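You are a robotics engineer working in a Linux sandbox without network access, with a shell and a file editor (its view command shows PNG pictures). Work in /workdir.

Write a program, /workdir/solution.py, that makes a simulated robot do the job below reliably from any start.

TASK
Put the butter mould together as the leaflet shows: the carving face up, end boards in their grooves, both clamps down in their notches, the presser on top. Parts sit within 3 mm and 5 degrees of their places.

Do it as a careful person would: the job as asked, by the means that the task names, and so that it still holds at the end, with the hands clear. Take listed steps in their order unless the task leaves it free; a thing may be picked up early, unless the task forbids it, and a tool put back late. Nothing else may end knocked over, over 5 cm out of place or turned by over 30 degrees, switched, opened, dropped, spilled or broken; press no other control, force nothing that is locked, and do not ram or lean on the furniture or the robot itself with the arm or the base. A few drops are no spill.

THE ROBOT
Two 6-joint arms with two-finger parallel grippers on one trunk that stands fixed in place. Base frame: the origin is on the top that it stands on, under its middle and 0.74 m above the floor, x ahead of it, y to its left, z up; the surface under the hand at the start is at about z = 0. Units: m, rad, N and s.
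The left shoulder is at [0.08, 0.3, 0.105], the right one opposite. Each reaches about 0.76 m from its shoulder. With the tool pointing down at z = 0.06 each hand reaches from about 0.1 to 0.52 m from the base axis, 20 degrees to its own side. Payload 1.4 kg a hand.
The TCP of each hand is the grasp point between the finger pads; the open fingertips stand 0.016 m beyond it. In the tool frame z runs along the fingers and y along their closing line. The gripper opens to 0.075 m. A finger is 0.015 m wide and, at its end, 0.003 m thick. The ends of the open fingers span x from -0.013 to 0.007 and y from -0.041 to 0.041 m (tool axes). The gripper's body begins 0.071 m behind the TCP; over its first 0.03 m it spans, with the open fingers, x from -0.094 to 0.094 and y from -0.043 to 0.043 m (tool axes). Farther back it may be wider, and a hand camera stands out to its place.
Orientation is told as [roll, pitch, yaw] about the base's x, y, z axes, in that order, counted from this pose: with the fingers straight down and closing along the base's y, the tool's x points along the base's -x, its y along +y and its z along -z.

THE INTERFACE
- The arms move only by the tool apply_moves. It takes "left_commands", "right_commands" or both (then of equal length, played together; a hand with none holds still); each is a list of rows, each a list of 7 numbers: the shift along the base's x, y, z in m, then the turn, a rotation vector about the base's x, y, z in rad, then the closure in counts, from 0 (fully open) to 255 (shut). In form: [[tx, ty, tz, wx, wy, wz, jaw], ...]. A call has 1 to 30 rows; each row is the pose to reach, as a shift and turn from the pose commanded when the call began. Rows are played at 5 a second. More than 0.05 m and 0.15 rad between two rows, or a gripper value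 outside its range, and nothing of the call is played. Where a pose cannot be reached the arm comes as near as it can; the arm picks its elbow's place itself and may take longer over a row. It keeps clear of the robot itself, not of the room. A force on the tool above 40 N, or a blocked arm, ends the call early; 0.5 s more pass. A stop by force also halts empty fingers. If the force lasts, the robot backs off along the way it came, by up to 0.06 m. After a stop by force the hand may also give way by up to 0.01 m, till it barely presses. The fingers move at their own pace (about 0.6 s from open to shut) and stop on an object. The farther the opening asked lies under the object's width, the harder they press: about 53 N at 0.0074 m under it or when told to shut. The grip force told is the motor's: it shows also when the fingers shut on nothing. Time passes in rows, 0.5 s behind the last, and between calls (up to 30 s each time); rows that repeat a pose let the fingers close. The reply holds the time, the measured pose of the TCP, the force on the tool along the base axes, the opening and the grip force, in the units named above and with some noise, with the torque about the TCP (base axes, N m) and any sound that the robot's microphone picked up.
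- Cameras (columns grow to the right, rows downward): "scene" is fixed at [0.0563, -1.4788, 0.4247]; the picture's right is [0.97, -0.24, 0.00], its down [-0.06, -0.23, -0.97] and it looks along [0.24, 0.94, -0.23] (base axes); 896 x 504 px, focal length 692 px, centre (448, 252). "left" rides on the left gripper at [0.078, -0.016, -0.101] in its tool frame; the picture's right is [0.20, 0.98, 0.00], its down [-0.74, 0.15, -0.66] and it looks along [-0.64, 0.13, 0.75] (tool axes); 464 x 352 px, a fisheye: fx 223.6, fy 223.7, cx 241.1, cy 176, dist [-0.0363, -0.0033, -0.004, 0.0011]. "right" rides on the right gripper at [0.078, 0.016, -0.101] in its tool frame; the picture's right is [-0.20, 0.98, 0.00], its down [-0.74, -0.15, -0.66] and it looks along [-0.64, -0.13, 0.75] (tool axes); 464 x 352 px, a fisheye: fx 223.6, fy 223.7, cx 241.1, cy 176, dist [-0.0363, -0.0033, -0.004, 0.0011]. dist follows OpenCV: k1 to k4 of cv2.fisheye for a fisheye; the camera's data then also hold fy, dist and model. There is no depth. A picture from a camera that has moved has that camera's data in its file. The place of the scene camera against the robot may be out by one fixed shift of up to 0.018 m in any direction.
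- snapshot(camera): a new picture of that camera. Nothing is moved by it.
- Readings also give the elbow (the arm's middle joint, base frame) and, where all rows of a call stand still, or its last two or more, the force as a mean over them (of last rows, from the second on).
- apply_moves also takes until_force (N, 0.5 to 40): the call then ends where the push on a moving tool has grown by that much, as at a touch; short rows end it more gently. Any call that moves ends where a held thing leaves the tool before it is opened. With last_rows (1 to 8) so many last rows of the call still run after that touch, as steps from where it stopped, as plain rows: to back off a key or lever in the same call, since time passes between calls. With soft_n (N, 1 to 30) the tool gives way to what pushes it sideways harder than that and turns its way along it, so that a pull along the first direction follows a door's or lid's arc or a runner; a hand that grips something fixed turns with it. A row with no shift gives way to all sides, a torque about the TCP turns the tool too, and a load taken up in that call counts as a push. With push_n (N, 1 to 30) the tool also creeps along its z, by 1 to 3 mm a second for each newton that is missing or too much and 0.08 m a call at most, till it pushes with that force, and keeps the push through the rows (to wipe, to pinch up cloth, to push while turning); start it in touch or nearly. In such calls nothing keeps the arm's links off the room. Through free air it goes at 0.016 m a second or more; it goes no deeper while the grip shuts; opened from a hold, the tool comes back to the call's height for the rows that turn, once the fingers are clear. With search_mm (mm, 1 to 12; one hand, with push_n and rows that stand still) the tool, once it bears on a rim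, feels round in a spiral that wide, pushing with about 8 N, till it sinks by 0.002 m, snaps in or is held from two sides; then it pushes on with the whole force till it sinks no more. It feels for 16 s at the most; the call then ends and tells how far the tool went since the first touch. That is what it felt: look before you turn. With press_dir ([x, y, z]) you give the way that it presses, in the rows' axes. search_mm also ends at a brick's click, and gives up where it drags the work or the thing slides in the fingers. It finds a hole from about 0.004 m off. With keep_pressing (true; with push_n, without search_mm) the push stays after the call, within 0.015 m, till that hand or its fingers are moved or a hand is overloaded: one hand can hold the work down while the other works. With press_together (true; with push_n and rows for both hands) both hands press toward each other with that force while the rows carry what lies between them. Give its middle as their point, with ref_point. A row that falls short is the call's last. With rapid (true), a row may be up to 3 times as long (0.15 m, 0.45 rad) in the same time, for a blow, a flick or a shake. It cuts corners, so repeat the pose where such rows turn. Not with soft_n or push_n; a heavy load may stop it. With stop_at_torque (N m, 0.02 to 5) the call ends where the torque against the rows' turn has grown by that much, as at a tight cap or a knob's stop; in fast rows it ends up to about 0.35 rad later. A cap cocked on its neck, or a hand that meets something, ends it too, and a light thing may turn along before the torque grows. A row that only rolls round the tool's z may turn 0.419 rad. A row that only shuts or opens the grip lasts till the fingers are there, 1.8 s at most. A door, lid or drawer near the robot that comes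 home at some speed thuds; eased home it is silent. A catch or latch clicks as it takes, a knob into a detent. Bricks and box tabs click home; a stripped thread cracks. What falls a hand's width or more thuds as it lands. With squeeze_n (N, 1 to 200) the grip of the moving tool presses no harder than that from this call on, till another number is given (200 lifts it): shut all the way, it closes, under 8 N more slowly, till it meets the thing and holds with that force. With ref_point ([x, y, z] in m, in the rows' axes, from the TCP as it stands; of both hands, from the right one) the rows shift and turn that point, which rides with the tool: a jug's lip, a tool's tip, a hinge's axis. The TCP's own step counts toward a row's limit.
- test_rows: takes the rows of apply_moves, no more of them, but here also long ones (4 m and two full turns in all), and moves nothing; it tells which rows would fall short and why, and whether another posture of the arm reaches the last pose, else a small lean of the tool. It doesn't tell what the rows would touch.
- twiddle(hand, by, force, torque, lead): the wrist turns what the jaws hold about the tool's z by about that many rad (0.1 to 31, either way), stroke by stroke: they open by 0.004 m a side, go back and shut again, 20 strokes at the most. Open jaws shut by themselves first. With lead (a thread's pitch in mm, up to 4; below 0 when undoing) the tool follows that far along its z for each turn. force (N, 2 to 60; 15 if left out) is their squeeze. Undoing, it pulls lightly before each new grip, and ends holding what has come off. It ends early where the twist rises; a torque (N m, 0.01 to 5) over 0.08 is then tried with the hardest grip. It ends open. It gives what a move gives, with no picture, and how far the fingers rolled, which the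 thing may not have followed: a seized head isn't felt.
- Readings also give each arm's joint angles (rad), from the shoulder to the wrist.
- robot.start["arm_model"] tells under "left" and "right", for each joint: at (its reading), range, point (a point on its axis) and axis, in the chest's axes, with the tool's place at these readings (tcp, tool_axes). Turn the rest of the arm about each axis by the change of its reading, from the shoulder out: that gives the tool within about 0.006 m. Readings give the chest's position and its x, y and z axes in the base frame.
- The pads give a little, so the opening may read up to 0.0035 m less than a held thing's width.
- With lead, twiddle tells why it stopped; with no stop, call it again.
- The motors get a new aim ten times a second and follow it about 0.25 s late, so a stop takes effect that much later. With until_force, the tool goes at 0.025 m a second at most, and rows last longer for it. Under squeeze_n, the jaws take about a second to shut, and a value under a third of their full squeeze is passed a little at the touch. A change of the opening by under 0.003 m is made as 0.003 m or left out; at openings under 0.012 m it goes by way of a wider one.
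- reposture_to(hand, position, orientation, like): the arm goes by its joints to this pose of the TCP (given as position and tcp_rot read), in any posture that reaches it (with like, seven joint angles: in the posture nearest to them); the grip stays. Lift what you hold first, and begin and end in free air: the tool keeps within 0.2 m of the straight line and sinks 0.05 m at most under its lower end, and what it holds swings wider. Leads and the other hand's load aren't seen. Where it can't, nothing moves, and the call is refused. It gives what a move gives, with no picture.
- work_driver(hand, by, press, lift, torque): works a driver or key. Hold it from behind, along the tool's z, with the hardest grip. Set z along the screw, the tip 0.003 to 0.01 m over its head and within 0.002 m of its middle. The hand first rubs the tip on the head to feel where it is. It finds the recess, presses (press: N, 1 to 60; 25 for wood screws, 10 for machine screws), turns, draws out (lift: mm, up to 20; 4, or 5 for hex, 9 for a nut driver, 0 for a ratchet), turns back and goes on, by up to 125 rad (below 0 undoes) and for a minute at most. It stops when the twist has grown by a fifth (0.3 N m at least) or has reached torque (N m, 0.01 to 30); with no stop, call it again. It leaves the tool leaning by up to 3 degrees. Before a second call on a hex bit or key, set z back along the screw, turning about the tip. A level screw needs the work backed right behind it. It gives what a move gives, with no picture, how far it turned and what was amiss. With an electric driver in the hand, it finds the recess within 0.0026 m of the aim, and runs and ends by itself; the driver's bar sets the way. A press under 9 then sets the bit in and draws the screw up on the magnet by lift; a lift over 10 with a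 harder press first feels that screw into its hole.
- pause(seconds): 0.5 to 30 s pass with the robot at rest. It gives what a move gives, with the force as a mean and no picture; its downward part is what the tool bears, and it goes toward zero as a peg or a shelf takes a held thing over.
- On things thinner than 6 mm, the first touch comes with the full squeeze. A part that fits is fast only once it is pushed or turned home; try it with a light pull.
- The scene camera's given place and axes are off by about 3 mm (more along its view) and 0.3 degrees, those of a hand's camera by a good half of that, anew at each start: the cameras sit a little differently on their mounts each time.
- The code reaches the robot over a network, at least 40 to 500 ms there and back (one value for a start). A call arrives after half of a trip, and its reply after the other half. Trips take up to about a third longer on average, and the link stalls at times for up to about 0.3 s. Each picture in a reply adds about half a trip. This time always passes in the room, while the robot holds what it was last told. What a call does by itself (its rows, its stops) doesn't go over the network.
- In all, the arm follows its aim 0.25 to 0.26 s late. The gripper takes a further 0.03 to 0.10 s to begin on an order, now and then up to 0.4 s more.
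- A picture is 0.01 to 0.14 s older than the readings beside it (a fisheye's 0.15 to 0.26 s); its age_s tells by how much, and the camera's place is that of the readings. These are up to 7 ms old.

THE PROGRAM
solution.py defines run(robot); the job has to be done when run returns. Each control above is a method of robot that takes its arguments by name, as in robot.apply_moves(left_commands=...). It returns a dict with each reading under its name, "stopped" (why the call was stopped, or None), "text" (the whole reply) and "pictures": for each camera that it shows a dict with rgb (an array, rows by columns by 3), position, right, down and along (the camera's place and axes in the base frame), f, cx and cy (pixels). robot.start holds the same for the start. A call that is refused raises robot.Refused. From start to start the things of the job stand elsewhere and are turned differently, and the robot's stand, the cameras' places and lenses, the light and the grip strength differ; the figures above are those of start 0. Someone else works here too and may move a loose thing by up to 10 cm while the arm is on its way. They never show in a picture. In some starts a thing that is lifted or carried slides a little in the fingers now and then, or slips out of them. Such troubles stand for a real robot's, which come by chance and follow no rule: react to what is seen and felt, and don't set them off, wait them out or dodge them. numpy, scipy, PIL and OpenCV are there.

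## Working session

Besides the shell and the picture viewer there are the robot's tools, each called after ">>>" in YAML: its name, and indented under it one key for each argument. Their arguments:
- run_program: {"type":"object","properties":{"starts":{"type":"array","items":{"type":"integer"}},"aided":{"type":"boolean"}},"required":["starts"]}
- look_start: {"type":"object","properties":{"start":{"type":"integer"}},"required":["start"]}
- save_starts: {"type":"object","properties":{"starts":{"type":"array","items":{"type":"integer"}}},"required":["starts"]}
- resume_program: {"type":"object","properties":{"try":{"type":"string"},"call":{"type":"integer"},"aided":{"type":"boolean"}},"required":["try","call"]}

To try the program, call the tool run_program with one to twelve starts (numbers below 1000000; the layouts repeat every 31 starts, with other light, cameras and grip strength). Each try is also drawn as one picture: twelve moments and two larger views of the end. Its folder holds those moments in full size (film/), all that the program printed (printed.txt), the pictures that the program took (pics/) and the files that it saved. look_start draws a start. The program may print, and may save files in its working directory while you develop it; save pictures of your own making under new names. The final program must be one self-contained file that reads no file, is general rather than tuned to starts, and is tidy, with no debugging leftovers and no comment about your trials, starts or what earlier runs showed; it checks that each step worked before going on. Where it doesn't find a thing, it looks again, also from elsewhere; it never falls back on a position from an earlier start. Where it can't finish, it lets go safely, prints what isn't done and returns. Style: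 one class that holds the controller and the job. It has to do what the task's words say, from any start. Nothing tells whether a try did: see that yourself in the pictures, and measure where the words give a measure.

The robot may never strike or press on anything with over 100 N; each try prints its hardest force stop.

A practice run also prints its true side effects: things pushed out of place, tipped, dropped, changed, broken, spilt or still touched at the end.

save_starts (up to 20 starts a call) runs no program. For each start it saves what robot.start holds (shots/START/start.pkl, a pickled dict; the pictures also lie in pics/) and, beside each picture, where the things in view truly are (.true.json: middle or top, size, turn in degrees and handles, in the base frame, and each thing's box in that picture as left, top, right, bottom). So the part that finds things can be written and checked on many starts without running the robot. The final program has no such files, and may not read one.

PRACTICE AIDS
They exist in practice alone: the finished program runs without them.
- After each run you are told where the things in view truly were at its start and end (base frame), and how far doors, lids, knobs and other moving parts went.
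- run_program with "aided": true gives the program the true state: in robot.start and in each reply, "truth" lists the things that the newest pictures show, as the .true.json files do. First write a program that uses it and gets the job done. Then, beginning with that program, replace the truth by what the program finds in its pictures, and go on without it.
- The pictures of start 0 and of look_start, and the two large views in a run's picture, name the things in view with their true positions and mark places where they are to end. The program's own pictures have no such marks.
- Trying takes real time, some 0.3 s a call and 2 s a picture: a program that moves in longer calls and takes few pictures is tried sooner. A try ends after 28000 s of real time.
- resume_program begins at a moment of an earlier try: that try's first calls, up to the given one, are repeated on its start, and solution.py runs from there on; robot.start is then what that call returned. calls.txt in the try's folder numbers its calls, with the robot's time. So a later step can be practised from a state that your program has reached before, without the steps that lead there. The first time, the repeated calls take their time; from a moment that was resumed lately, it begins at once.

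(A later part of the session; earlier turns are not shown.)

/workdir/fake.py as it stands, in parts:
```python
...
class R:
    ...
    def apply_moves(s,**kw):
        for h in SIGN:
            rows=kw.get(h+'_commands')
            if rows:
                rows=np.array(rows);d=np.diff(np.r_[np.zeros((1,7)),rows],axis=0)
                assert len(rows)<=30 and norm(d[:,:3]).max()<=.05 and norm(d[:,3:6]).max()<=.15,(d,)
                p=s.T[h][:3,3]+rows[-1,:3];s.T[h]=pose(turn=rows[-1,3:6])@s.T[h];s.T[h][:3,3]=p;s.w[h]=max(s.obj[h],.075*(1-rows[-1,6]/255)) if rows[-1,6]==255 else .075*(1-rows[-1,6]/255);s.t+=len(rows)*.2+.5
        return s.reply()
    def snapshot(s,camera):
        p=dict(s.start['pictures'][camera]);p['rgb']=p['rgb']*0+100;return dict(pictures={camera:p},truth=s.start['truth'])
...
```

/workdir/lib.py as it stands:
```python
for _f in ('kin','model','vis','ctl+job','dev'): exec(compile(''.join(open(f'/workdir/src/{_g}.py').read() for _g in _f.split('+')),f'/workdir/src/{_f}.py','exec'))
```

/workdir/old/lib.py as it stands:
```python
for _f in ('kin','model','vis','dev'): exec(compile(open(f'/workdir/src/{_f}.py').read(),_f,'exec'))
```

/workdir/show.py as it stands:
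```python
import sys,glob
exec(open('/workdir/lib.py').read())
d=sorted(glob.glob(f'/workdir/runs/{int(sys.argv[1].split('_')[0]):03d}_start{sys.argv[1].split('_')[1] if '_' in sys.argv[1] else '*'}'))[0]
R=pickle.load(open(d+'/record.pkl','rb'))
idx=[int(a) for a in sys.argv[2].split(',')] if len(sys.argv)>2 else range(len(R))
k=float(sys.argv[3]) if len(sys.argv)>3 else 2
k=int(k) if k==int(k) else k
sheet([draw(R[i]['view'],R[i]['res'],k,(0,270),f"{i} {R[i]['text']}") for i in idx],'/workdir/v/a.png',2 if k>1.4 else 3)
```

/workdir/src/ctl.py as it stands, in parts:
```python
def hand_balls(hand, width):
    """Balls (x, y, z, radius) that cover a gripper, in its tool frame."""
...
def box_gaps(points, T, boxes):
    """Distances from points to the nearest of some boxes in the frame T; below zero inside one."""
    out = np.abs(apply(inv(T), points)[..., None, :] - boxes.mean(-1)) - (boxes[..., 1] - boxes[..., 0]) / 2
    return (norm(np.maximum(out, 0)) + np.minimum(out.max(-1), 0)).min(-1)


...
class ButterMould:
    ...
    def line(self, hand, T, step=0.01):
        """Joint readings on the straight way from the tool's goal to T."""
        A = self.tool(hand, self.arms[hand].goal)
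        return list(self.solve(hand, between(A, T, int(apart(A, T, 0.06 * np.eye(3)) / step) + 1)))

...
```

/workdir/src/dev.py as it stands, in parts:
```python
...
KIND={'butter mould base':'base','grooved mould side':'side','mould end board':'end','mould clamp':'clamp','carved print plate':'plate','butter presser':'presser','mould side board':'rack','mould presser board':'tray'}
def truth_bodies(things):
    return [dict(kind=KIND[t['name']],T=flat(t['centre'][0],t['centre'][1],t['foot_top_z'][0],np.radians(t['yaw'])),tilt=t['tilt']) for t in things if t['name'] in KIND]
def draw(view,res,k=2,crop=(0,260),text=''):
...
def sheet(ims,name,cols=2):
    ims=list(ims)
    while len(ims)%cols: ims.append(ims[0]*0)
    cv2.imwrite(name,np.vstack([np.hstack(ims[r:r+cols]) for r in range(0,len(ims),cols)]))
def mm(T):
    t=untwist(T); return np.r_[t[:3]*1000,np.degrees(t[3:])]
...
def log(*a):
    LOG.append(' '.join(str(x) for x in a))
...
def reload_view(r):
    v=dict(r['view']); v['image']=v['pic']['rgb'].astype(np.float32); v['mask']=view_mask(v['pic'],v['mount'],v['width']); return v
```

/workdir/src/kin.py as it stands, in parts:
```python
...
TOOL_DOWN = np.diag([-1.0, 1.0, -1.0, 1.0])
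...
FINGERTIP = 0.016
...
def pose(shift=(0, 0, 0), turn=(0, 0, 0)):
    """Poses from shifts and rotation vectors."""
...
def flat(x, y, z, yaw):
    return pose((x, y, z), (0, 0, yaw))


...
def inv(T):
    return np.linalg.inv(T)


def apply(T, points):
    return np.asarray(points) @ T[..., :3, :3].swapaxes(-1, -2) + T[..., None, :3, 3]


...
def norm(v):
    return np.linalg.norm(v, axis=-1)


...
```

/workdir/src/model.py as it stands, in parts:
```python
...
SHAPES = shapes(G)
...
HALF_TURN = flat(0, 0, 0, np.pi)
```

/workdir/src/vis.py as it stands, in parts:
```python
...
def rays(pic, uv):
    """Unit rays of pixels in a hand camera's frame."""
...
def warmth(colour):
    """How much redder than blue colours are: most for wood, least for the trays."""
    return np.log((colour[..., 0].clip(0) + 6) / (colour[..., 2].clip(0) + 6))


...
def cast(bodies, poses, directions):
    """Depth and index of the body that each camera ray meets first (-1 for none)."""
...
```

View /workdir/v/a.png

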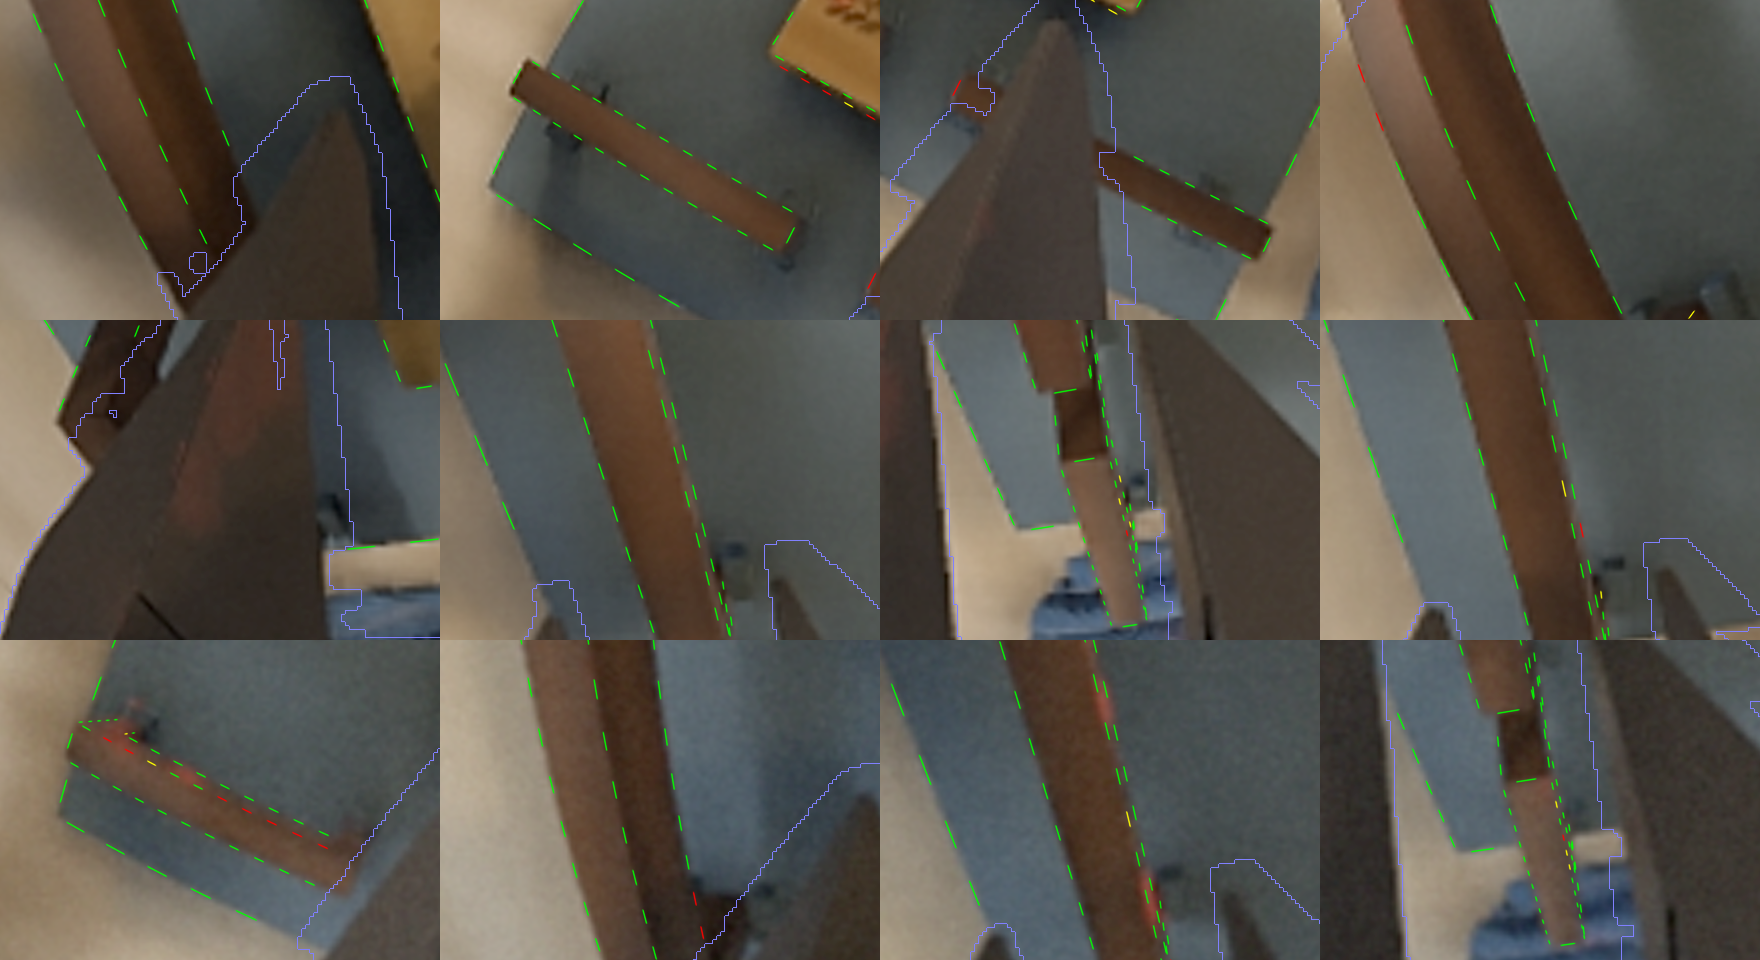

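```bash
cd /workdir && tail -3 runs/010_start3/calls.txt | cut -c1-200; cat > solution.py <<'E'
def run(robot):
    def show(r): print(r['t'],r['right_position'],r['right_force'],r['stopped'],r['text'][-200:] if 'sound' in r['text'] or 'hear' in r['text'] else '')
    show(robot.start)
    for n in (8,16,25,30):
        r=robot.apply_moves(right_commands=[[0,0,0,0,0,0,255]]*15,push_n=n,press_dir=[0,0,-1]); show(r)
    print(r['text'])
    r=robot.apply_moves(right_commands=[[0,0,0,0,0,0,255]]*3); show(r)
    r=robot.snapshot(camera='right')
E
```

```text
131 338.6 s apply_moves
132 341.4 s apply_moves
133 344.2 s apply_moves
```

>>> resume_program:
  try: "010_start3"
  call: 133

```text
start 3: the program ran to its end; ended at 362 s after 6 calls; force stops 0; side effects: bm clamp0 is still touched; picture: runs/011_start3/film.png
truly, at the start (base frame, m): butter mould base middle [0.304, -0.128, 0.014], turned -131.0 degrees; grooved mould side middle [0.254, 0.242, 0.042], turned 95.0 degrees; mould end board middle [0.399, 0.313, 0.037], turned -85.0 degrees; mould clamp middle [0.23, -0.419, 0.034], turned -90.0 degrees; grooved mould side middle [0.324, 0.248, 0.042], turned 95.0 degrees; mould end board middle [0.409, 0.197, 0.037], turned -85.0 degrees; mould clamp middle [0.23, -0.551, 0.034], turned -90.0 degrees; carved print plate middle [0.306, -0.534, 0.016], turned 110.0 degrees; butter presser middle [0.394, -0.336, 0.036], turned 7.0 degrees; mould side board middle [0.349, 0.25, 0.009], turned -85.0 degrees; mould presser board middle [0.33, -0.485, 0.008], turned -90.0 degrees; butter mould leaflet middle [0.577, -0.56, 0.133], turned -90.0 degrees
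truly, at the end (base frame, m): butter mould base middle [0.197, -0.023, 0.014], turned 179.0 degrees; grooved mould side middle [0.198, 0.012, 0.046], turned 179.0 degrees; mould end board middle [0.137, -0.022, 0.051], turned -91.0 degrees; mould clamp middle [0.119, -0.021, 0.068], turned 88.0 degrees; grooved mould side middle [0.196, -0.057, 0.046], turned -1.0 degrees; mould end board middle [0.257, -0.024, 0.051], turned -91.0 degrees; carved print plate middle [0.197, -0.023, 0.03], turned 179.0 degrees; butter presser middle [0.433, -0.279, 0.03], turned 5.0 degrees; mould side board middle [0.349, 0.25, 0.009], turned -85.0 degrees
344.2 [0.1194, -0.019, 0.0999] [0.7, 0.9, 3.4] None 
348.3 [0.1194, -0.0192, 0.0996] [0.1, 1.6, 9.6] None 
352.0 [0.1189, -0.0189, 0.0988] [0.5, 0.3, 17.6] None 
355.8 [0.119, -0.0189, 0.0976] [-0.5, -2.1, 25.7] None 
359.6 [0.1185, -0.0202, 0.093] [-0.5, -3.0, 31.7] None 
t: 359.6
left_position: [0.2541, 0.4337, 0.2201]
left_tcp_rot: [0.002, -0.641, 0.595]
left_force: [0.2, 0.1, -0.1]
left_mean force: [0.61, 0.2, 0.42]
left_wrist_torque: [0.02, 0.0, 0.0]
left_width: 0.0282
left_grip_force: 0.0
left_joint angles: [-0.604, -0.489, 0.0, 1.887, 1.101, 1.567, -0.007]
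left_elbow: [-0.025, 0.2408, 0.3379]
right_position: [0.1185, -0.0202, 0.093]
right_tcp_rot: [-0.028, -0.197, 1.489]
right_force: [-0.5, -3.0, 31.7]
right_mean force: [-0.71, -2.49, 29.61]
right_wrist_torque: [-0.21, 0.18, 0.02]
right_width: 0.0109
right_grip_force: 55.9
right_joint angles: [1.384, 0.04, 0.0, 1.895, 1.005, 1.578, -0.101]
right_elbow: [0.0659, -0.2699, 0.3689]
right joints allow a turn about the tool's z of: [2.269, -1.047]
chest position: [0.0002, 0.0001, 0.105]
chest axes: [[1.0, 0.0, 0.0001], [0.0, 1.0, 0.0], [-0.0001, 0.0, 1.0]]
361.0 [0.1185, -0.0202, 0.093] [-1.0, -3.5, 31.0] None
```

```bash
cd /workdir && python3 - <<'E'
exec(open('lib.py').read())
R=pickle.load(open('runs/010_start1/record.pkl','rb'))
ims=[draw(R[i]['view'],R[i]['res'],3,(0,270),str(i))[:,400:1000] for i in (11,12,13)]
sheet(ims,'v/a.png',3)
for i in (12,13):
    r=R[i]; print(mm(inv(r['view']['mount']@r['res']['T'][-1])@TOOL_DOWN), mm(inv(r['view']['mount']@r['things'][-1][1])@TOOL_DOWN))
E
sed -n 18,24p runs/010_start1/log.txt | cut -c1-200
```

```text
[  -0.19    1.57   47.78    0.39   -0.61 -179.76] [  0.48   0.    47.74   0.07  -0.71 179.94]
[ -6.48   1.7   48.92   0.97   0.29 179.98] [  -0.06    1.49   47.74    0.43   -0.62 -179.76]
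  hover 1.5 @ 36 [ 1.9  -0.21  9.51  0.02  0.14  0.24] w 0.0542 F [1.0, 2.3, -1.5] bias [-0.06 -0.29 -0.22  0.23  0.16  0.04] grip 51.6
  sunk to 0.0 @ 37 [ 0.07 -0.48  0.05 -0.1  -0.    0.16] w 0.0542 F [-1.8, -2.2, -1.7] bias [-0.06 -0.29 -0.22  0.23  0.16  0.04] grip 52.0
  sunk to -0.004 @ 38 [ 0.84 -0.77 -0.18 -0.15 -0.1   0.1 ] w 0.0542 F [-0.2, -2.1, 2.0] bias [-0.06 -0.29 -0.22  0.23  0.16  0.04] grip 51.8
  look 10 pic 10 call 41 right base:0.98/120 plate:0.98/43 u 0.6 d [-0.16  0.26  0.2  -0.    0.13  0.09]
seated plate [-0.23 -0.01 -0.01  0.09  0.   -0.01] @ 41
== side left worth 0.25 grip [0.   0.   0.05 0.   0.   3.14] @ 41
  look 11 pic 11 call 46 left rack:1.00/30 side:0.97/51 end:0.97/27 side:0.99/44 end:0.99/29 u 1.1 d [ 0.09  2.96 -5.99  1.4   0.41  0.72]
```

View /workdir/v/a.png

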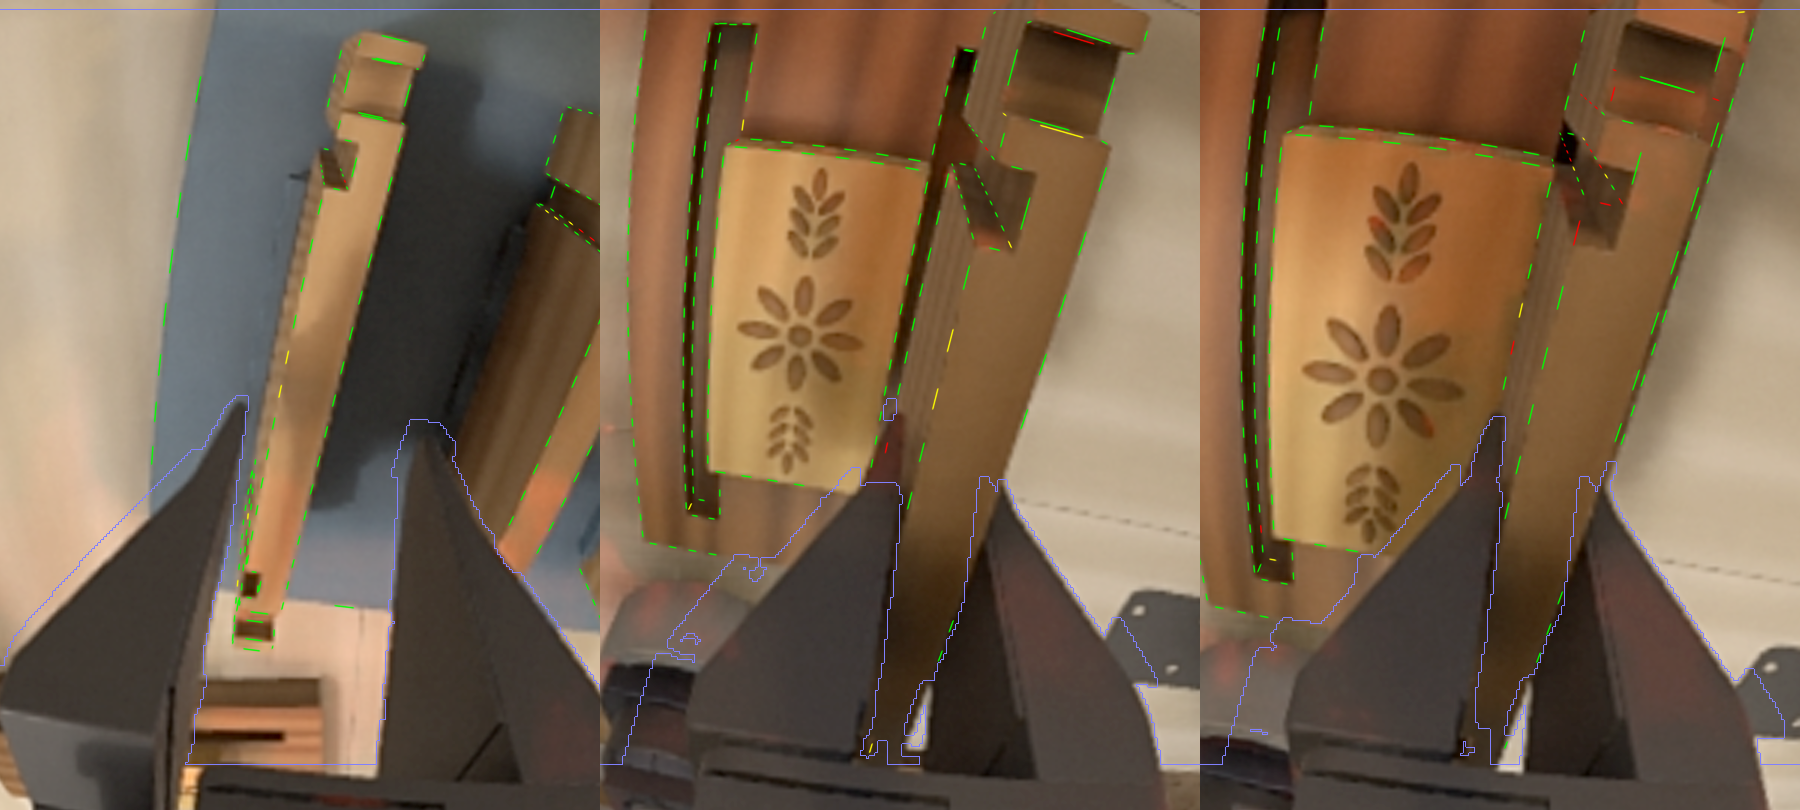

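```bash
cd /workdir && cat > t3.py <<'E'
import sys,glob
exec(open('lib.py').read())
for d in sorted(glob.glob(sys.argv[1])):
    R=pickle.load(open(d+'/record.pkl','rb')); print(d)
    for i,r in enumerate(R):
        if r['res'] is None or not r['things'] or not r['things'][-1][3]: continue
        k=r['things'][-1][0]; tr=r['view']['truth']; tr=tr['things'] if isinstance(tr,dict) else tr
        ib=[t[0] for t in r['things']].index('base'); Bm=r['res']['T'][ib]
        tb=[b for b in truth_bodies(tr) if b['kind']=='base']
        if not tb: continue
        Bt=tb[0]['T']
        if (Bt[:3,0]@Bm[:3,0])<0: Bt=Bt@HALF_TURN
        c=SHAPES[k]['corners'].mean(0)
        est=Bt@inv(Bm)@r['res']['C']@r['res']['T'][-1]@pose(c); pri=Bt@inv(Bm)@r['res']['C']@r['things'][-1][1]@pose(c)
        t=min([t for t in tr if KIND.get(t['name'])==k],key=lambda t:norm(np.array(t['centre'])-est[:3,3]))
        e=apply(inv(est),[t['centre']])[0]*1000; p=apply(inv(pri),[t['centre']])[0]*1000
        if max(norm(e),norm(p))>float(sys.argv[2]) or abs(t['tilt']-np.degrees(np.arccos(est[2,2])))>1.5: print(' ',i,k,'err',np.round(e,1),'prior err',np.round(p,1),'tilt true',t['tilt'],'est %.1f prior %.1f'%tuple(np.degrees(np.arccos([est[2,2],pri[2,2]]))))
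E
python3 t3.py 'runs/010_*' 1.8
```

```text
runs/010_start1
  12 side err [-0.8 -0.4 -1.2] prior err [-0.2 -1.8 -1.2] tilt true 2 est 1.6 prior 0.7
  13 side err [-6.3  0.4  0.9] prior err [ 0.4  0.2 -0.3] tilt true 1 est 1.0 prior 0.9
runs/010_start2
  21 end err [ 0.4  0.1 -1.4] prior err [ 0.5  0.7 -2.1] tilt true 1 est 1.9 prior 0.5
  22 end err [-0.3 -0.4 -1.5] prior err [-0.1 -0.4 -1.4] tilt true 2 est 0.1 prior 0.1
  26 end err [-0.2  0.  -0.4] prior err [-0.4  0.1 -0.5] tilt true 2 est 0.2 prior 0.2
  29 clamp err [-1.5 -0.1  1.1] prior err [-0.3 -0.7 -2.9] tilt true 2 est 2.2 prior 0.4
  30 clamp err [-1.7  0.2  0.8] prior err [-1.7  0.1  0.7] tilt true 0 est 0.1 prior 0.2
  33 clamp err [-1.6 -0.5 -1.3] prior err [-1.4 -0.2 -4.6] tilt true 2 est 2.3 prior 0.0
  34 clamp err [-0.6  0.1 -1.7] prior err [-0.6  0.2 -1.7] tilt true 0 est 0.2 prior 0.1
runs/010_start3
  12 side err [0.5 0.4 0.2] prior err [ 1.1 -0.7 -5.6] tilt true 1 est 1.4 prior 0.2
  16 side err [-1.1 -0.2 -0.6] prior err [-1.5  1.4 -0.3] tilt true 1 est 1.4 prior 1.2
  20 end err [1.1 0.1 0.3] prior err [ 2.9  0.9 -4.8] tilt true 7 est 7.0 prior 0.5
  28 clamp err [-0.1 -0.  -1.3] prior err [ 0.7 -0.1 -6.2] tilt true 2 est 3.2 prior 0.1
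runs/010_start5
  13 side err [ 1.4  0.9 -1. ] prior err [ 2.3  0.4 -1.2] tilt true 1 est 0.7 prior 0.2
  22 end err [-2.1 -1.1 -0. ] prior err [-0.7 -0.8 -0.5] tilt true 0 est 1.2 prior 0.2
  33 clamp err [-1.5  0.3 -0.7] prior err [ 5.1  1.6 -0.9] tilt true 1 est 0.9 prior 0.4
  34 clamp err [-1.  -0.  -0.4] prior err [-0.9  0.  -0.3] tilt true 2 est 0.1 prior 0.2
runs/010_start6
runs/010_start7
  8 plate err [ 0.5  0.7 -0.3] prior err [ 1.5  1.  -0.3] tilt true 0 est 0.4 prior 0.4
  12 side err [ 0.5  1.4 -0.9] prior err [ 0.6  1.4 -1.5] tilt true 1 est 0.7 prior 0.6
  28 clamp err [-0.2 -0.8 -1.2] prior err [ 1.4 -0.9  0.8] tilt true 1 est 0.8 prior 0.9
  29 clamp err [-0.4 -0.3 -1.3] prior err [-0.4 -0.2 -1.2] tilt true 2 est 0.1 prior 0.0
```

```bash
cd /workdir && grep -n "" runs/010_start5/log.txt | sed -n '/== clamp/,$p' | tail -32 | head -22 | cut -c1-200; python3 show.py 10_5 31,32,33,34 2
```

```text
82:  at grip @ 140 [-0.13 -0.48 -0.68  0.02  0.02 -0.41] w 0.0342 F [-0.4, -0.3, 0.3] bias [0. 0. 0. 0. 0. 0.] grip 0.0
83:  gripped @ 141 [-1.55  2.05 -0.55 -0.5  -0.2   0.24] w 0.011 F [-1.5, 0.0, 0.0] bias [0. 0. 0. 0. 0. 0.] grip 56.9
84:slid [ 7.12  1.2  -0.2  -0.17 -1.22  0.06] 9.0 @ 146
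85:  look 33 pic 32 call 146 right base:0.87/53 side:0.92/38 end:0.95/8 clamp:0.95/40 side:0.97/38 end:0.98/12 plate:0.92/14 clamp:0.98/23 u 1.0 d [-0.64 -0.23 -0.87 -0.05 -0.11 -0.07]
86:  look 34 pic 33 call 150 right base:0.97/76 side:0.94/37 end:1.00/9 clamp:0.94/42 side:0.96/37 end:0.97/12 plate:0.89/13 clamp:1.00/24 u 0.6 d [-0.15 -0.02 -0.02 -0.15 -0.03  0.02]
87:  hover 2.0 @ 150 [-0.08  1.65 43.36  0.1  -0.02 -0.1 ] w 0.011 F [-0.4, -0.2, -1.1] bias [-0.09 -0.14 -0.07 -0.03  0.07 -0.07] grip 57.5
88:  sunk to 0.033 @ 151 [ 0.06 -0.39 32.45 -0.04 -0.16  0.26] w 0.011 F [-1.5, -1.2, -1.3] bias [-0.09 -0.14 -0.07 -0.03  0.07 -0.07] grip 56.8
89:  sunk to -0.004 @ 152 [ 2.78 -5.89  9.12 -1.77 -1.38  0.04] w 0.011 F [0.4, -0.2, 5.5] bias [-0.09 -0.14 -0.07 -0.03  0.07 -0.07] grip 57.1
90:  sunk to -0.004 @ 153 [ 3.83 -5.44  9.12 -1.82 -1.36 -0.02] w 0.011 F [2.1, 0.4, 6.4] bias [-0.09 -0.14 -0.07 -0.03  0.07 -0.07] grip 57.5
91:  sunk to -0.004 @ 154 [ 3.47 -6.39  9.16 -2.23 -1.44 -0.03] w 0.011 F [-0.9, -1.3, 4.1] bias [-0.09 -0.14 -0.07 -0.03  0.07 -0.07] grip 56.9
92:  sunk to -0.004 @ 155 [ 2.99 -7.22  9.09 -1.87 -1.3   0.17] w 0.011 F [2.4, 1.9, 6.5] bias [-0.09 -0.14 -0.07 -0.03  0.07 -0.07] grip 57.4
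93:TROUBLE the clamp does not go home
94:t call last):
95:  File "solution.py", line 1159, in run
96:    s.assemble()
97:    ~~~~~~~~~~^^
98:  File "solution.py", line 1041, in assemble
99:    self.recover(way.hand, way.thing, trouble)
100:    ~~~~~~~~~~~~^^^^^^^^^^^^^^^^^^^^^^^^^^^^^^
101:  File "solution.py", line 1127, in recover
102:    if arm.width>0.004: raise trouble
103:                        ^^^^^^^^^^^^^
```

View /workdir/v/a.png

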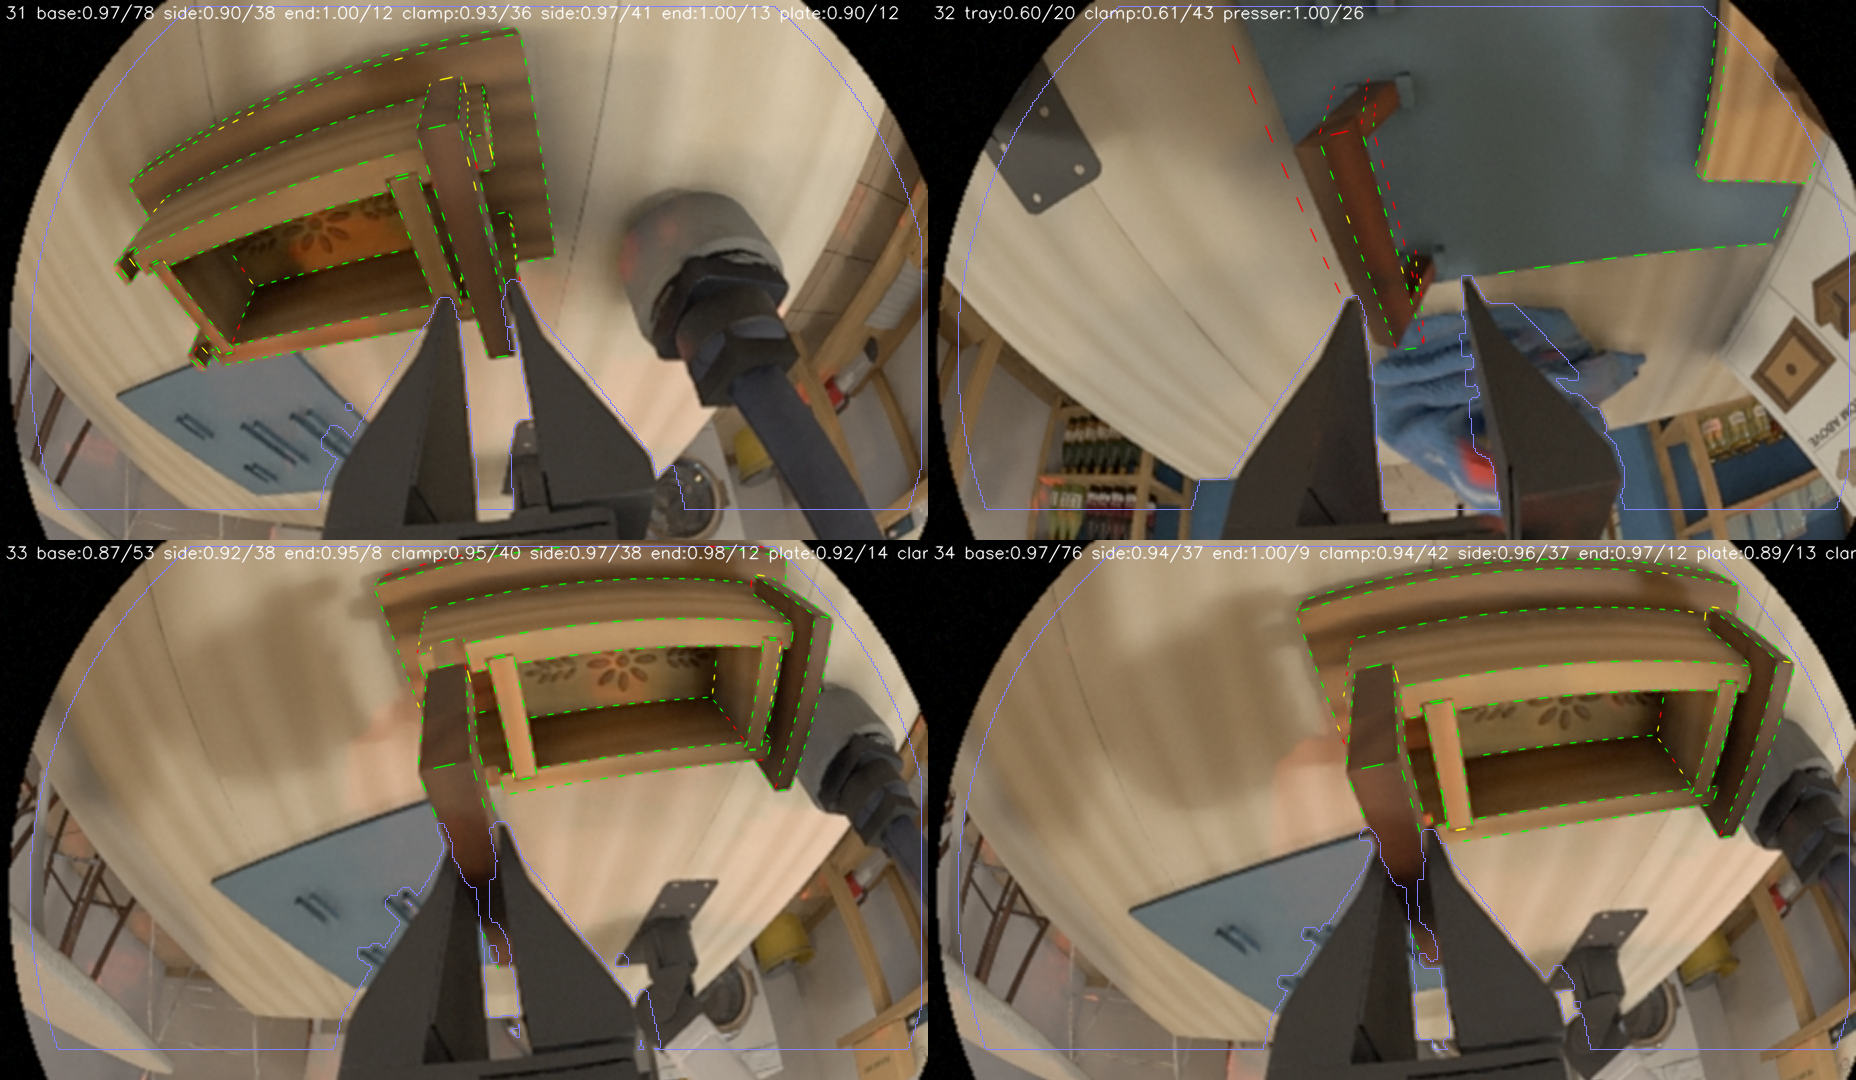

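```bash
cd /workdir && grep "tray" runs/010_start5/log.txt | cut -c1-200; python3 - <<'E'
exec(open('lib.py').read())
R=pickle.load(open('runs/010_start5/record.pkl','rb'))
for i,r in enumerate(R):
    if 'tray' in r['text']:
        tr=r['view']['truth']; tr=tr['things'] if isinstance(tr,dict) else tr
        print(i,[(KIND[t['name']],t['centre'],t['yaw']) for t in tr if KIND.get(t['name']) in('presser','tray','clamp')])
        print('   ',[(k,mm(T)[[0,1,2,5]]) for k,T,sl,h in r['things'] if k in('presser','tray','clamp') and T[1,3]<-.2], np.sqrt((r['view']['free']**2).sum(1))*np.r_[[1000]*3,[57]*3])
E
```

```text
  look 3 pic 3 call 13 right tray:1.00/44 clamp:0.92/26 clamp:0.90/18 plate:0.96/23 presser:1.00/25 u 0.5 d [-0.89  0.3  -3.49  1.45 -0.4  -0.9 ]
  look 5 pic 4 call 15 right tray:0.79/14 plate:0.00/1 presser:0.94/9 u 0.9 d [ 5.17  1.58  0.4  -0.4   0.38 -0.13]
  look 8 pic 7 call 28 right tray:0.95/15 clamp:0.93/33 clamp:0.93/26 plate:0.99/43 presser:0.99/18 u 1.1 d [ 0.05 -0.56 -0.92  0.26  0.08 -0.03]
  look 28 pic 27 call 121 right tray:0.99/18 clamp:0.91/40 clamp:0.13/5 presser:1.00/37 u 1.4 d [-0.77 -3.74 -3.57  0.15 -0.01  0.11]
  look 32 pic 31 call 139 right tray:0.60/20 clamp:0.61/43 presser:1.00/26 u 2.3 d [ 5.32 -1.23  1.2   0.24  0.01 -0.44]
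3 [('clamp', [0.23, -0.319, 0.034], -90.0), ('clamp', [0.23, -0.451, 0.034], -90.0), ('presser', [0.408, -0.385, 0.038], -90.0), ('tray', [0.33, -0.385, 0.008], -90.0)]
    [('tray', array([ 330., -385.,    0.,  -90.])), ('clamp', array([ 230., -319.,    8.,  -90.])), ('clamp', array([ 230., -451.,    8.,  -90.])), ('presser', array([ 408., -385.,    8.,  -90.]))] [19.11 19.01 26.42  3.04  5.54  3.62]
5 [('clamp', [0.23, -0.319, 0.034], -90.0), ('clamp', [0.23, -0.451, 0.034], -90.0), ('presser', [0.408, -0.385, 0.038], -90.0), ('tray', [0.33, -0.385, 0.008], -90.0)]
    [('tray', array([ 330.88, -388.59,    0.  ,  -91.42])), ('clamp', array([ 232.52, -319.83,    8.  ,  -91.33])), ('clamp', array([ 229.24, -452.34,    8.  ,  -91.42])), ('presser', array([ 409.54, -390.35,    7.89,  -91.44]))] [10.46 11.92  4.22  0.77  0.88  0.54]
8 [('clamp', [0.23, -0.319, 0.034], -90.0), ('clamp', [0.23, -0.451, 0.034], -90.0), ('presser', [0.408, -0.385, 0.038], -90.0), ('tray', [0.33, -0.385, 0.008], -90.0)]
    [('tray', array([ 325.46, -386.89,    0.  ,  -90.46])), ('clamp', array([ 225.97, -319.8 ,    8.  ,  -90.37])), ('clamp', array([ 224.91, -452.34,    8.  ,  -90.46])), ('presser', array([ 404.43, -387.69,    7.96,  -90.26]))] [1.96 1.9  1.81 0.57 0.41 0.46]
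28 [('clamp', [0.23, -0.319, 0.034], -90.0), ('clamp', [0.219, -0.451, 0.032], -90.0), ('presser', [0.408, -0.385, 0.038], -90.0), ('tray', [0.33, -0.385, 0.008], -90.0)]
    [('tray', array([ 324.75, -384.34,    0.  ,  -89.7 ])), ('clamp', array([ 224.49, -318.89,    8.  ,  -89.75])), ('clamp', array([ 224.95, -451.28,    7.99,  -89.77])), ('presser', array([ 403.22, -384.6 ,    7.88,  -89.4 ]))] [5.04 3.64 3.89 0.54 1.28 1.08]
32 [('clamp', [0.142, -0.061, 0.068], -76.0), ('clamp', [0.221, -0.451, 0.033], -90.0), ('presser', [0.408, -0.385, 0.038], -90.0), ('tray', [0.33, -0.385, 0.008], -90.0)]
    [('tray', array([ 323.28, -381.7 ,    0.  ,  -89.63])), ('clamp', array([ 223.56, -448.77,    7.99,  -89.7 ])), ('presser', array([ 403.37, -380.92,    8.19,  -89.49]))] [3.77 2.78 3.71 0.37 1.32 0.92]
```

```bash
cd /workdir && sed -n '/== plate/,/seated plate/p' runs/010_start5/log.txt | head -6 | cut -c1-200; python3 - <<'E'
exec(open('lib.py').read())
R=pickle.load(open('runs/010_start5/record.pkl','rb'))
for i,r in enumerate(R):
    tr=r['view']['truth']; tr=tr['things'] if isinstance(tr,dict) else tr
    c=[(t['centre'],t['tilt']) for t in tr if KIND.get(t['name'])=='clamp' and t['centre'][1]<-.4]
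    if c: print(i,r['view']['call'],c)
r=R[8]; P=[T for k,T,sl,h in r['things'] if k=='plate'][0]; Cl=[T for k,T,sl,h in r['things'] if k=='clamp'][1]
for yaw in (0,np.pi):
  T=P@flat(0,0,.0015,yaw)@TOOL_DOWN@pose((0,0,-FINGERTIP)); b=hand_balls('right',.069)
  print((box_gaps(apply(T,b[:,:3]),Cl,SHAPES['clamp']['boxes'])-b[:,3]).min())
E
python3 show.py 10_5 8,28 2
```

```text
== plate right worth 0.24 grip [0.   0.   0.02 0.   0.   0.  ] @ 24
  look 8 pic 7 call 28 right tray:0.95/15 clamp:0.93/33 clamp:0.93/26 plate:0.99/43 presser:0.99/18 u 1.1 d [ 0.05 -0.56 -0.92  0.26  0.08 -0.03]
  at grip @ 29 [ 0.49 -0.69 -0.57 -0.07  0.09 -0.1 ] w 0.0692 F [1.5, -1.2, 0.5] bias [0. 0. 0. 0. 0. 0.] grip 0.1
  gripped @ 30 [ 0.49 -0.71 -0.57 -0.01  0.09 -0.13] w 0.0543 F [0.2, 1.3, 0.2] bias [0. 0. 0. 0. 0. 0.] grip 56.9
  look 9 pic 8 call 34 right base:0.98/60 plate:0.95/43 u 0.9 d [ 0.49  0.26  0.17 -0.14 -0.11  0.11]
  look 10 pic 9 call 38 right base:0.97/80 plate:0.93/37 u 1.0 d [-0.63 -0.19 -0.72  0.1  -0.05 -0.03]
0 5 [([0.23, -0.451, 0.034], 0)]
1 9 [([0.23, -0.451, 0.034], 0)]
2 9 [([0.23, -0.451, 0.034], 0)]
3 13 [([0.23, -0.451, 0.034], 0)]
4 15 [([0.23, -0.451, 0.034], 0)]
5 15 [([0.23, -0.451, 0.034], 0)]
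6 18 [([0.23, -0.451, 0.034], 0)]
7 24 [([0.23, -0.451, 0.034], 0)]
8 28 [([0.23, -0.451, 0.034], 0)]
9 34 [([0.219, -0.451, 0.032], 33)]
10 38 [([0.219, -0.451, 0.032], 33)]
11 43 [([0.219, -0.451, 0.032], 33)]
12 48 [([0.219, -0.451, 0.032], 33)]
13 53 [([0.219, -0.451, 0.032], 33)]
14 58 [([0.219, -0.451, 0.032], 33)]
15 63 [([0.219, -0.451, 0.032], 33)]
16 66 [([0.219, -0.451, 0.032], 33)]
17 71 [([0.219, -0.451, 0.032], 33)]
18 76 [([0.219, -0.451, 0.032], 33)]
19 81 [([0.219, -0.451, 0.032], 33)]
20 84 [([0.219, -0.451, 0.032], 33)]
21 89 [([0.219, -0.451, 0.032], 33)]
22 93 [([0.219, -0.451, 0.032], 33)]
23 98 [([0.219, -0.451, 0.032], 33)]
24 101 [([0.219, -0.451, 0.032], 33)]
25 106 [([0.219, -0.451, 0.032], 33)]
26 110 [([0.219, -0.451, 0.032], 33)]
27 115 [([0.219, -0.451, 0.032], 33)]
28 121 [([0.219, -0.451, 0.032], 33)]
29 126 [([0.221, -0.451, 0.033], 27)]
30 129 [([0.221, -0.451, 0.033], 27)]
31 134 [([0.221, -0.451, 0.033], 27)]
32 139 [([0.221, -0.451, 0.033], 27)]
0.014091085501869154
0.01536134012046273
```

View /workdir/v/a.png

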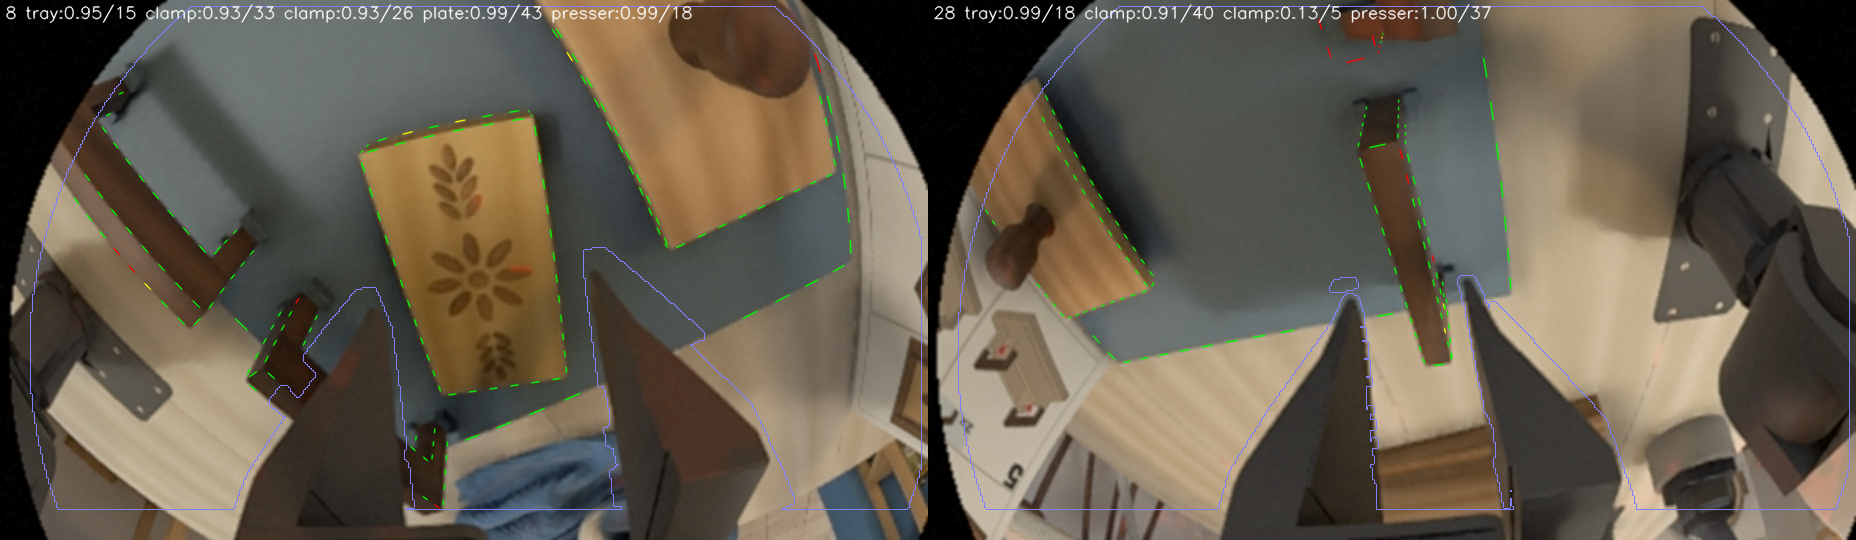

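```bash
cd /workdir && cat > t4.py <<'E'
import sys,glob
exec(open('lib.py').read())
from collections import defaultdict
S=defaultdict(list)
for d in sorted(glob.glob('runs/010_*')):
    R=pickle.load(open(d+'/record.pkl','rb')); tw=[]
    for i,r in enumerate(R):
        if r['res'] is None or (i>6 and i%3): continue
        v=reload_view(r); C=r['res']['C']
        B=[dict(kind=k) for k,*_ in r['things']]; P=[T if t[3] else inv(C)@T for t,T in zip(r['things'],r['res']['T'])]
        yy,xx=np.nonzero(v['mask']); s=(yy%3==0)&(xx%3==0); yy,xx=yy[s],xx[s]
        ry=rays(v['pic'],np.c_[xx,yy].astype(float)); dep,wh=cast(B,P,ry)
        D=ry@C[:3,:3].T; g=C[:3,3]+D*(-C[2,3]/np.minimum(D[:,2],-1e-3))[:,None]
        tab=(wh<0)&(g[:,0]>0.1)&(g[:,0]<0.55)&(np.abs(g[:,1])<0.7)
        im=cv2.blur(v['image'],(3,3))[yy,xx]; w=warmth(im); l=np.log(im.sum(1)+10)
        if tab.sum()<100: continue
        w0,l0=np.median(w[tab]),np.median(l[tab]); tw.append((w0,l0))
        S['table'].append(np.c_[w[tab]-w0,l[tab]-l0])
        for j,b in enumerate(B): S[b['kind']].append(np.c_[w[wh==j]-w0,l[wh==j]-l0])
    print(d,np.percentile(tw,[0,50,100],axis=0).T.ravel())
im=np.full((600,1600,3),255,np.uint8)
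for n,(k,a) in enumerate(S.items()):
    a=np.concatenate(a); print(k,len(a),np.percentile(a[:,0],[2,10,50,90,98]),np.percentile(a[:,1],[2,10,50,90,98]))
    h=np.histogram2d(-a[:,1],a[:,0],bins=(300,320),range=((-.6,2.4),(-1,1.2)))[0]; h=cv2.GaussianBlur(h,(0,0),2); h=(255-255*(h/h.max())**.4).astype(np.uint8)
    h=cv2.cvtColor(h,cv2.COLOR_GRAY2BGR); cv2.putText(h,k,(5,20),0,.6,(0,0,255))
    for x in (-.2,0,.2,.4): cv2.line(h,(int((x+1)/2.2*320),0),(int((x+1)/2.2*320),300),(255,128,0))
    for y in (0,.5,1): cv2.line(h,(0,int((y+.6)*100)),(320,int((y+.6)*100)),(255,128,0))
    im[n//5*300:n//5*300+300,n%5*320:n%5*320+320]=h
cv2.imwrite('v/a.png',im)
E
python3 t4.py
```

```text
runs/010_start1 [0.38 0.42 0.45 5.81 6.03 6.12]
runs/010_start2 [0.39 0.47 0.54 5.79 6.12 6.2 ]
runs/010_start3 [0.31 0.43 0.59 5.67 5.97 6.17]
runs/010_start5 [0.35 0.47 0.57 5.65 6.   6.19]
runs/010_start6 [0.36 0.5  0.61 5.7  6.06 6.21]
runs/010_start7 [0.38 0.44 0.6  5.81 6.18 6.32]
table 314389 [-0.22 -0.12  0.    0.15  0.27] [-0.66 -0.31  0.    0.17  0.31]
base 92976 [0.14 0.24 0.42 0.63 0.83] [-1.7  -1.16 -0.64 -0.35 -0.24]
rack 62237 [-0.68 -0.62 -0.5  -0.28  0.07] [-1.69 -1.07 -0.53 -0.31 -0.17]
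tray 39812 [-0.62 -0.57 -0.45 -0.32  0.  ] [-1.26 -0.95 -0.54 -0.24 -0.13]
side 50732 [0.11 0.29 0.43 0.72 0.95] [-1.78 -1.27 -0.62 -0.16 -0.02]
end 10294 [-0.06  0.23  0.39  0.54  0.7 ] [-2.05 -1.41 -0.63 -0.19 -0.04]
clamp 6507 [-0.37 -0.02  0.29  0.49  0.63] [-2.37 -1.54 -0.96 -0.62 -0.37]
plate 28105 [0.31 0.38 0.57 0.85 1.11] [-1.51 -0.97 -0.51 -0.15  0.05]
presser 9845 [-0.49 -0.09  0.5   0.65  0.75] [-1.36 -0.8  -0.25  0.02  0.12]
```

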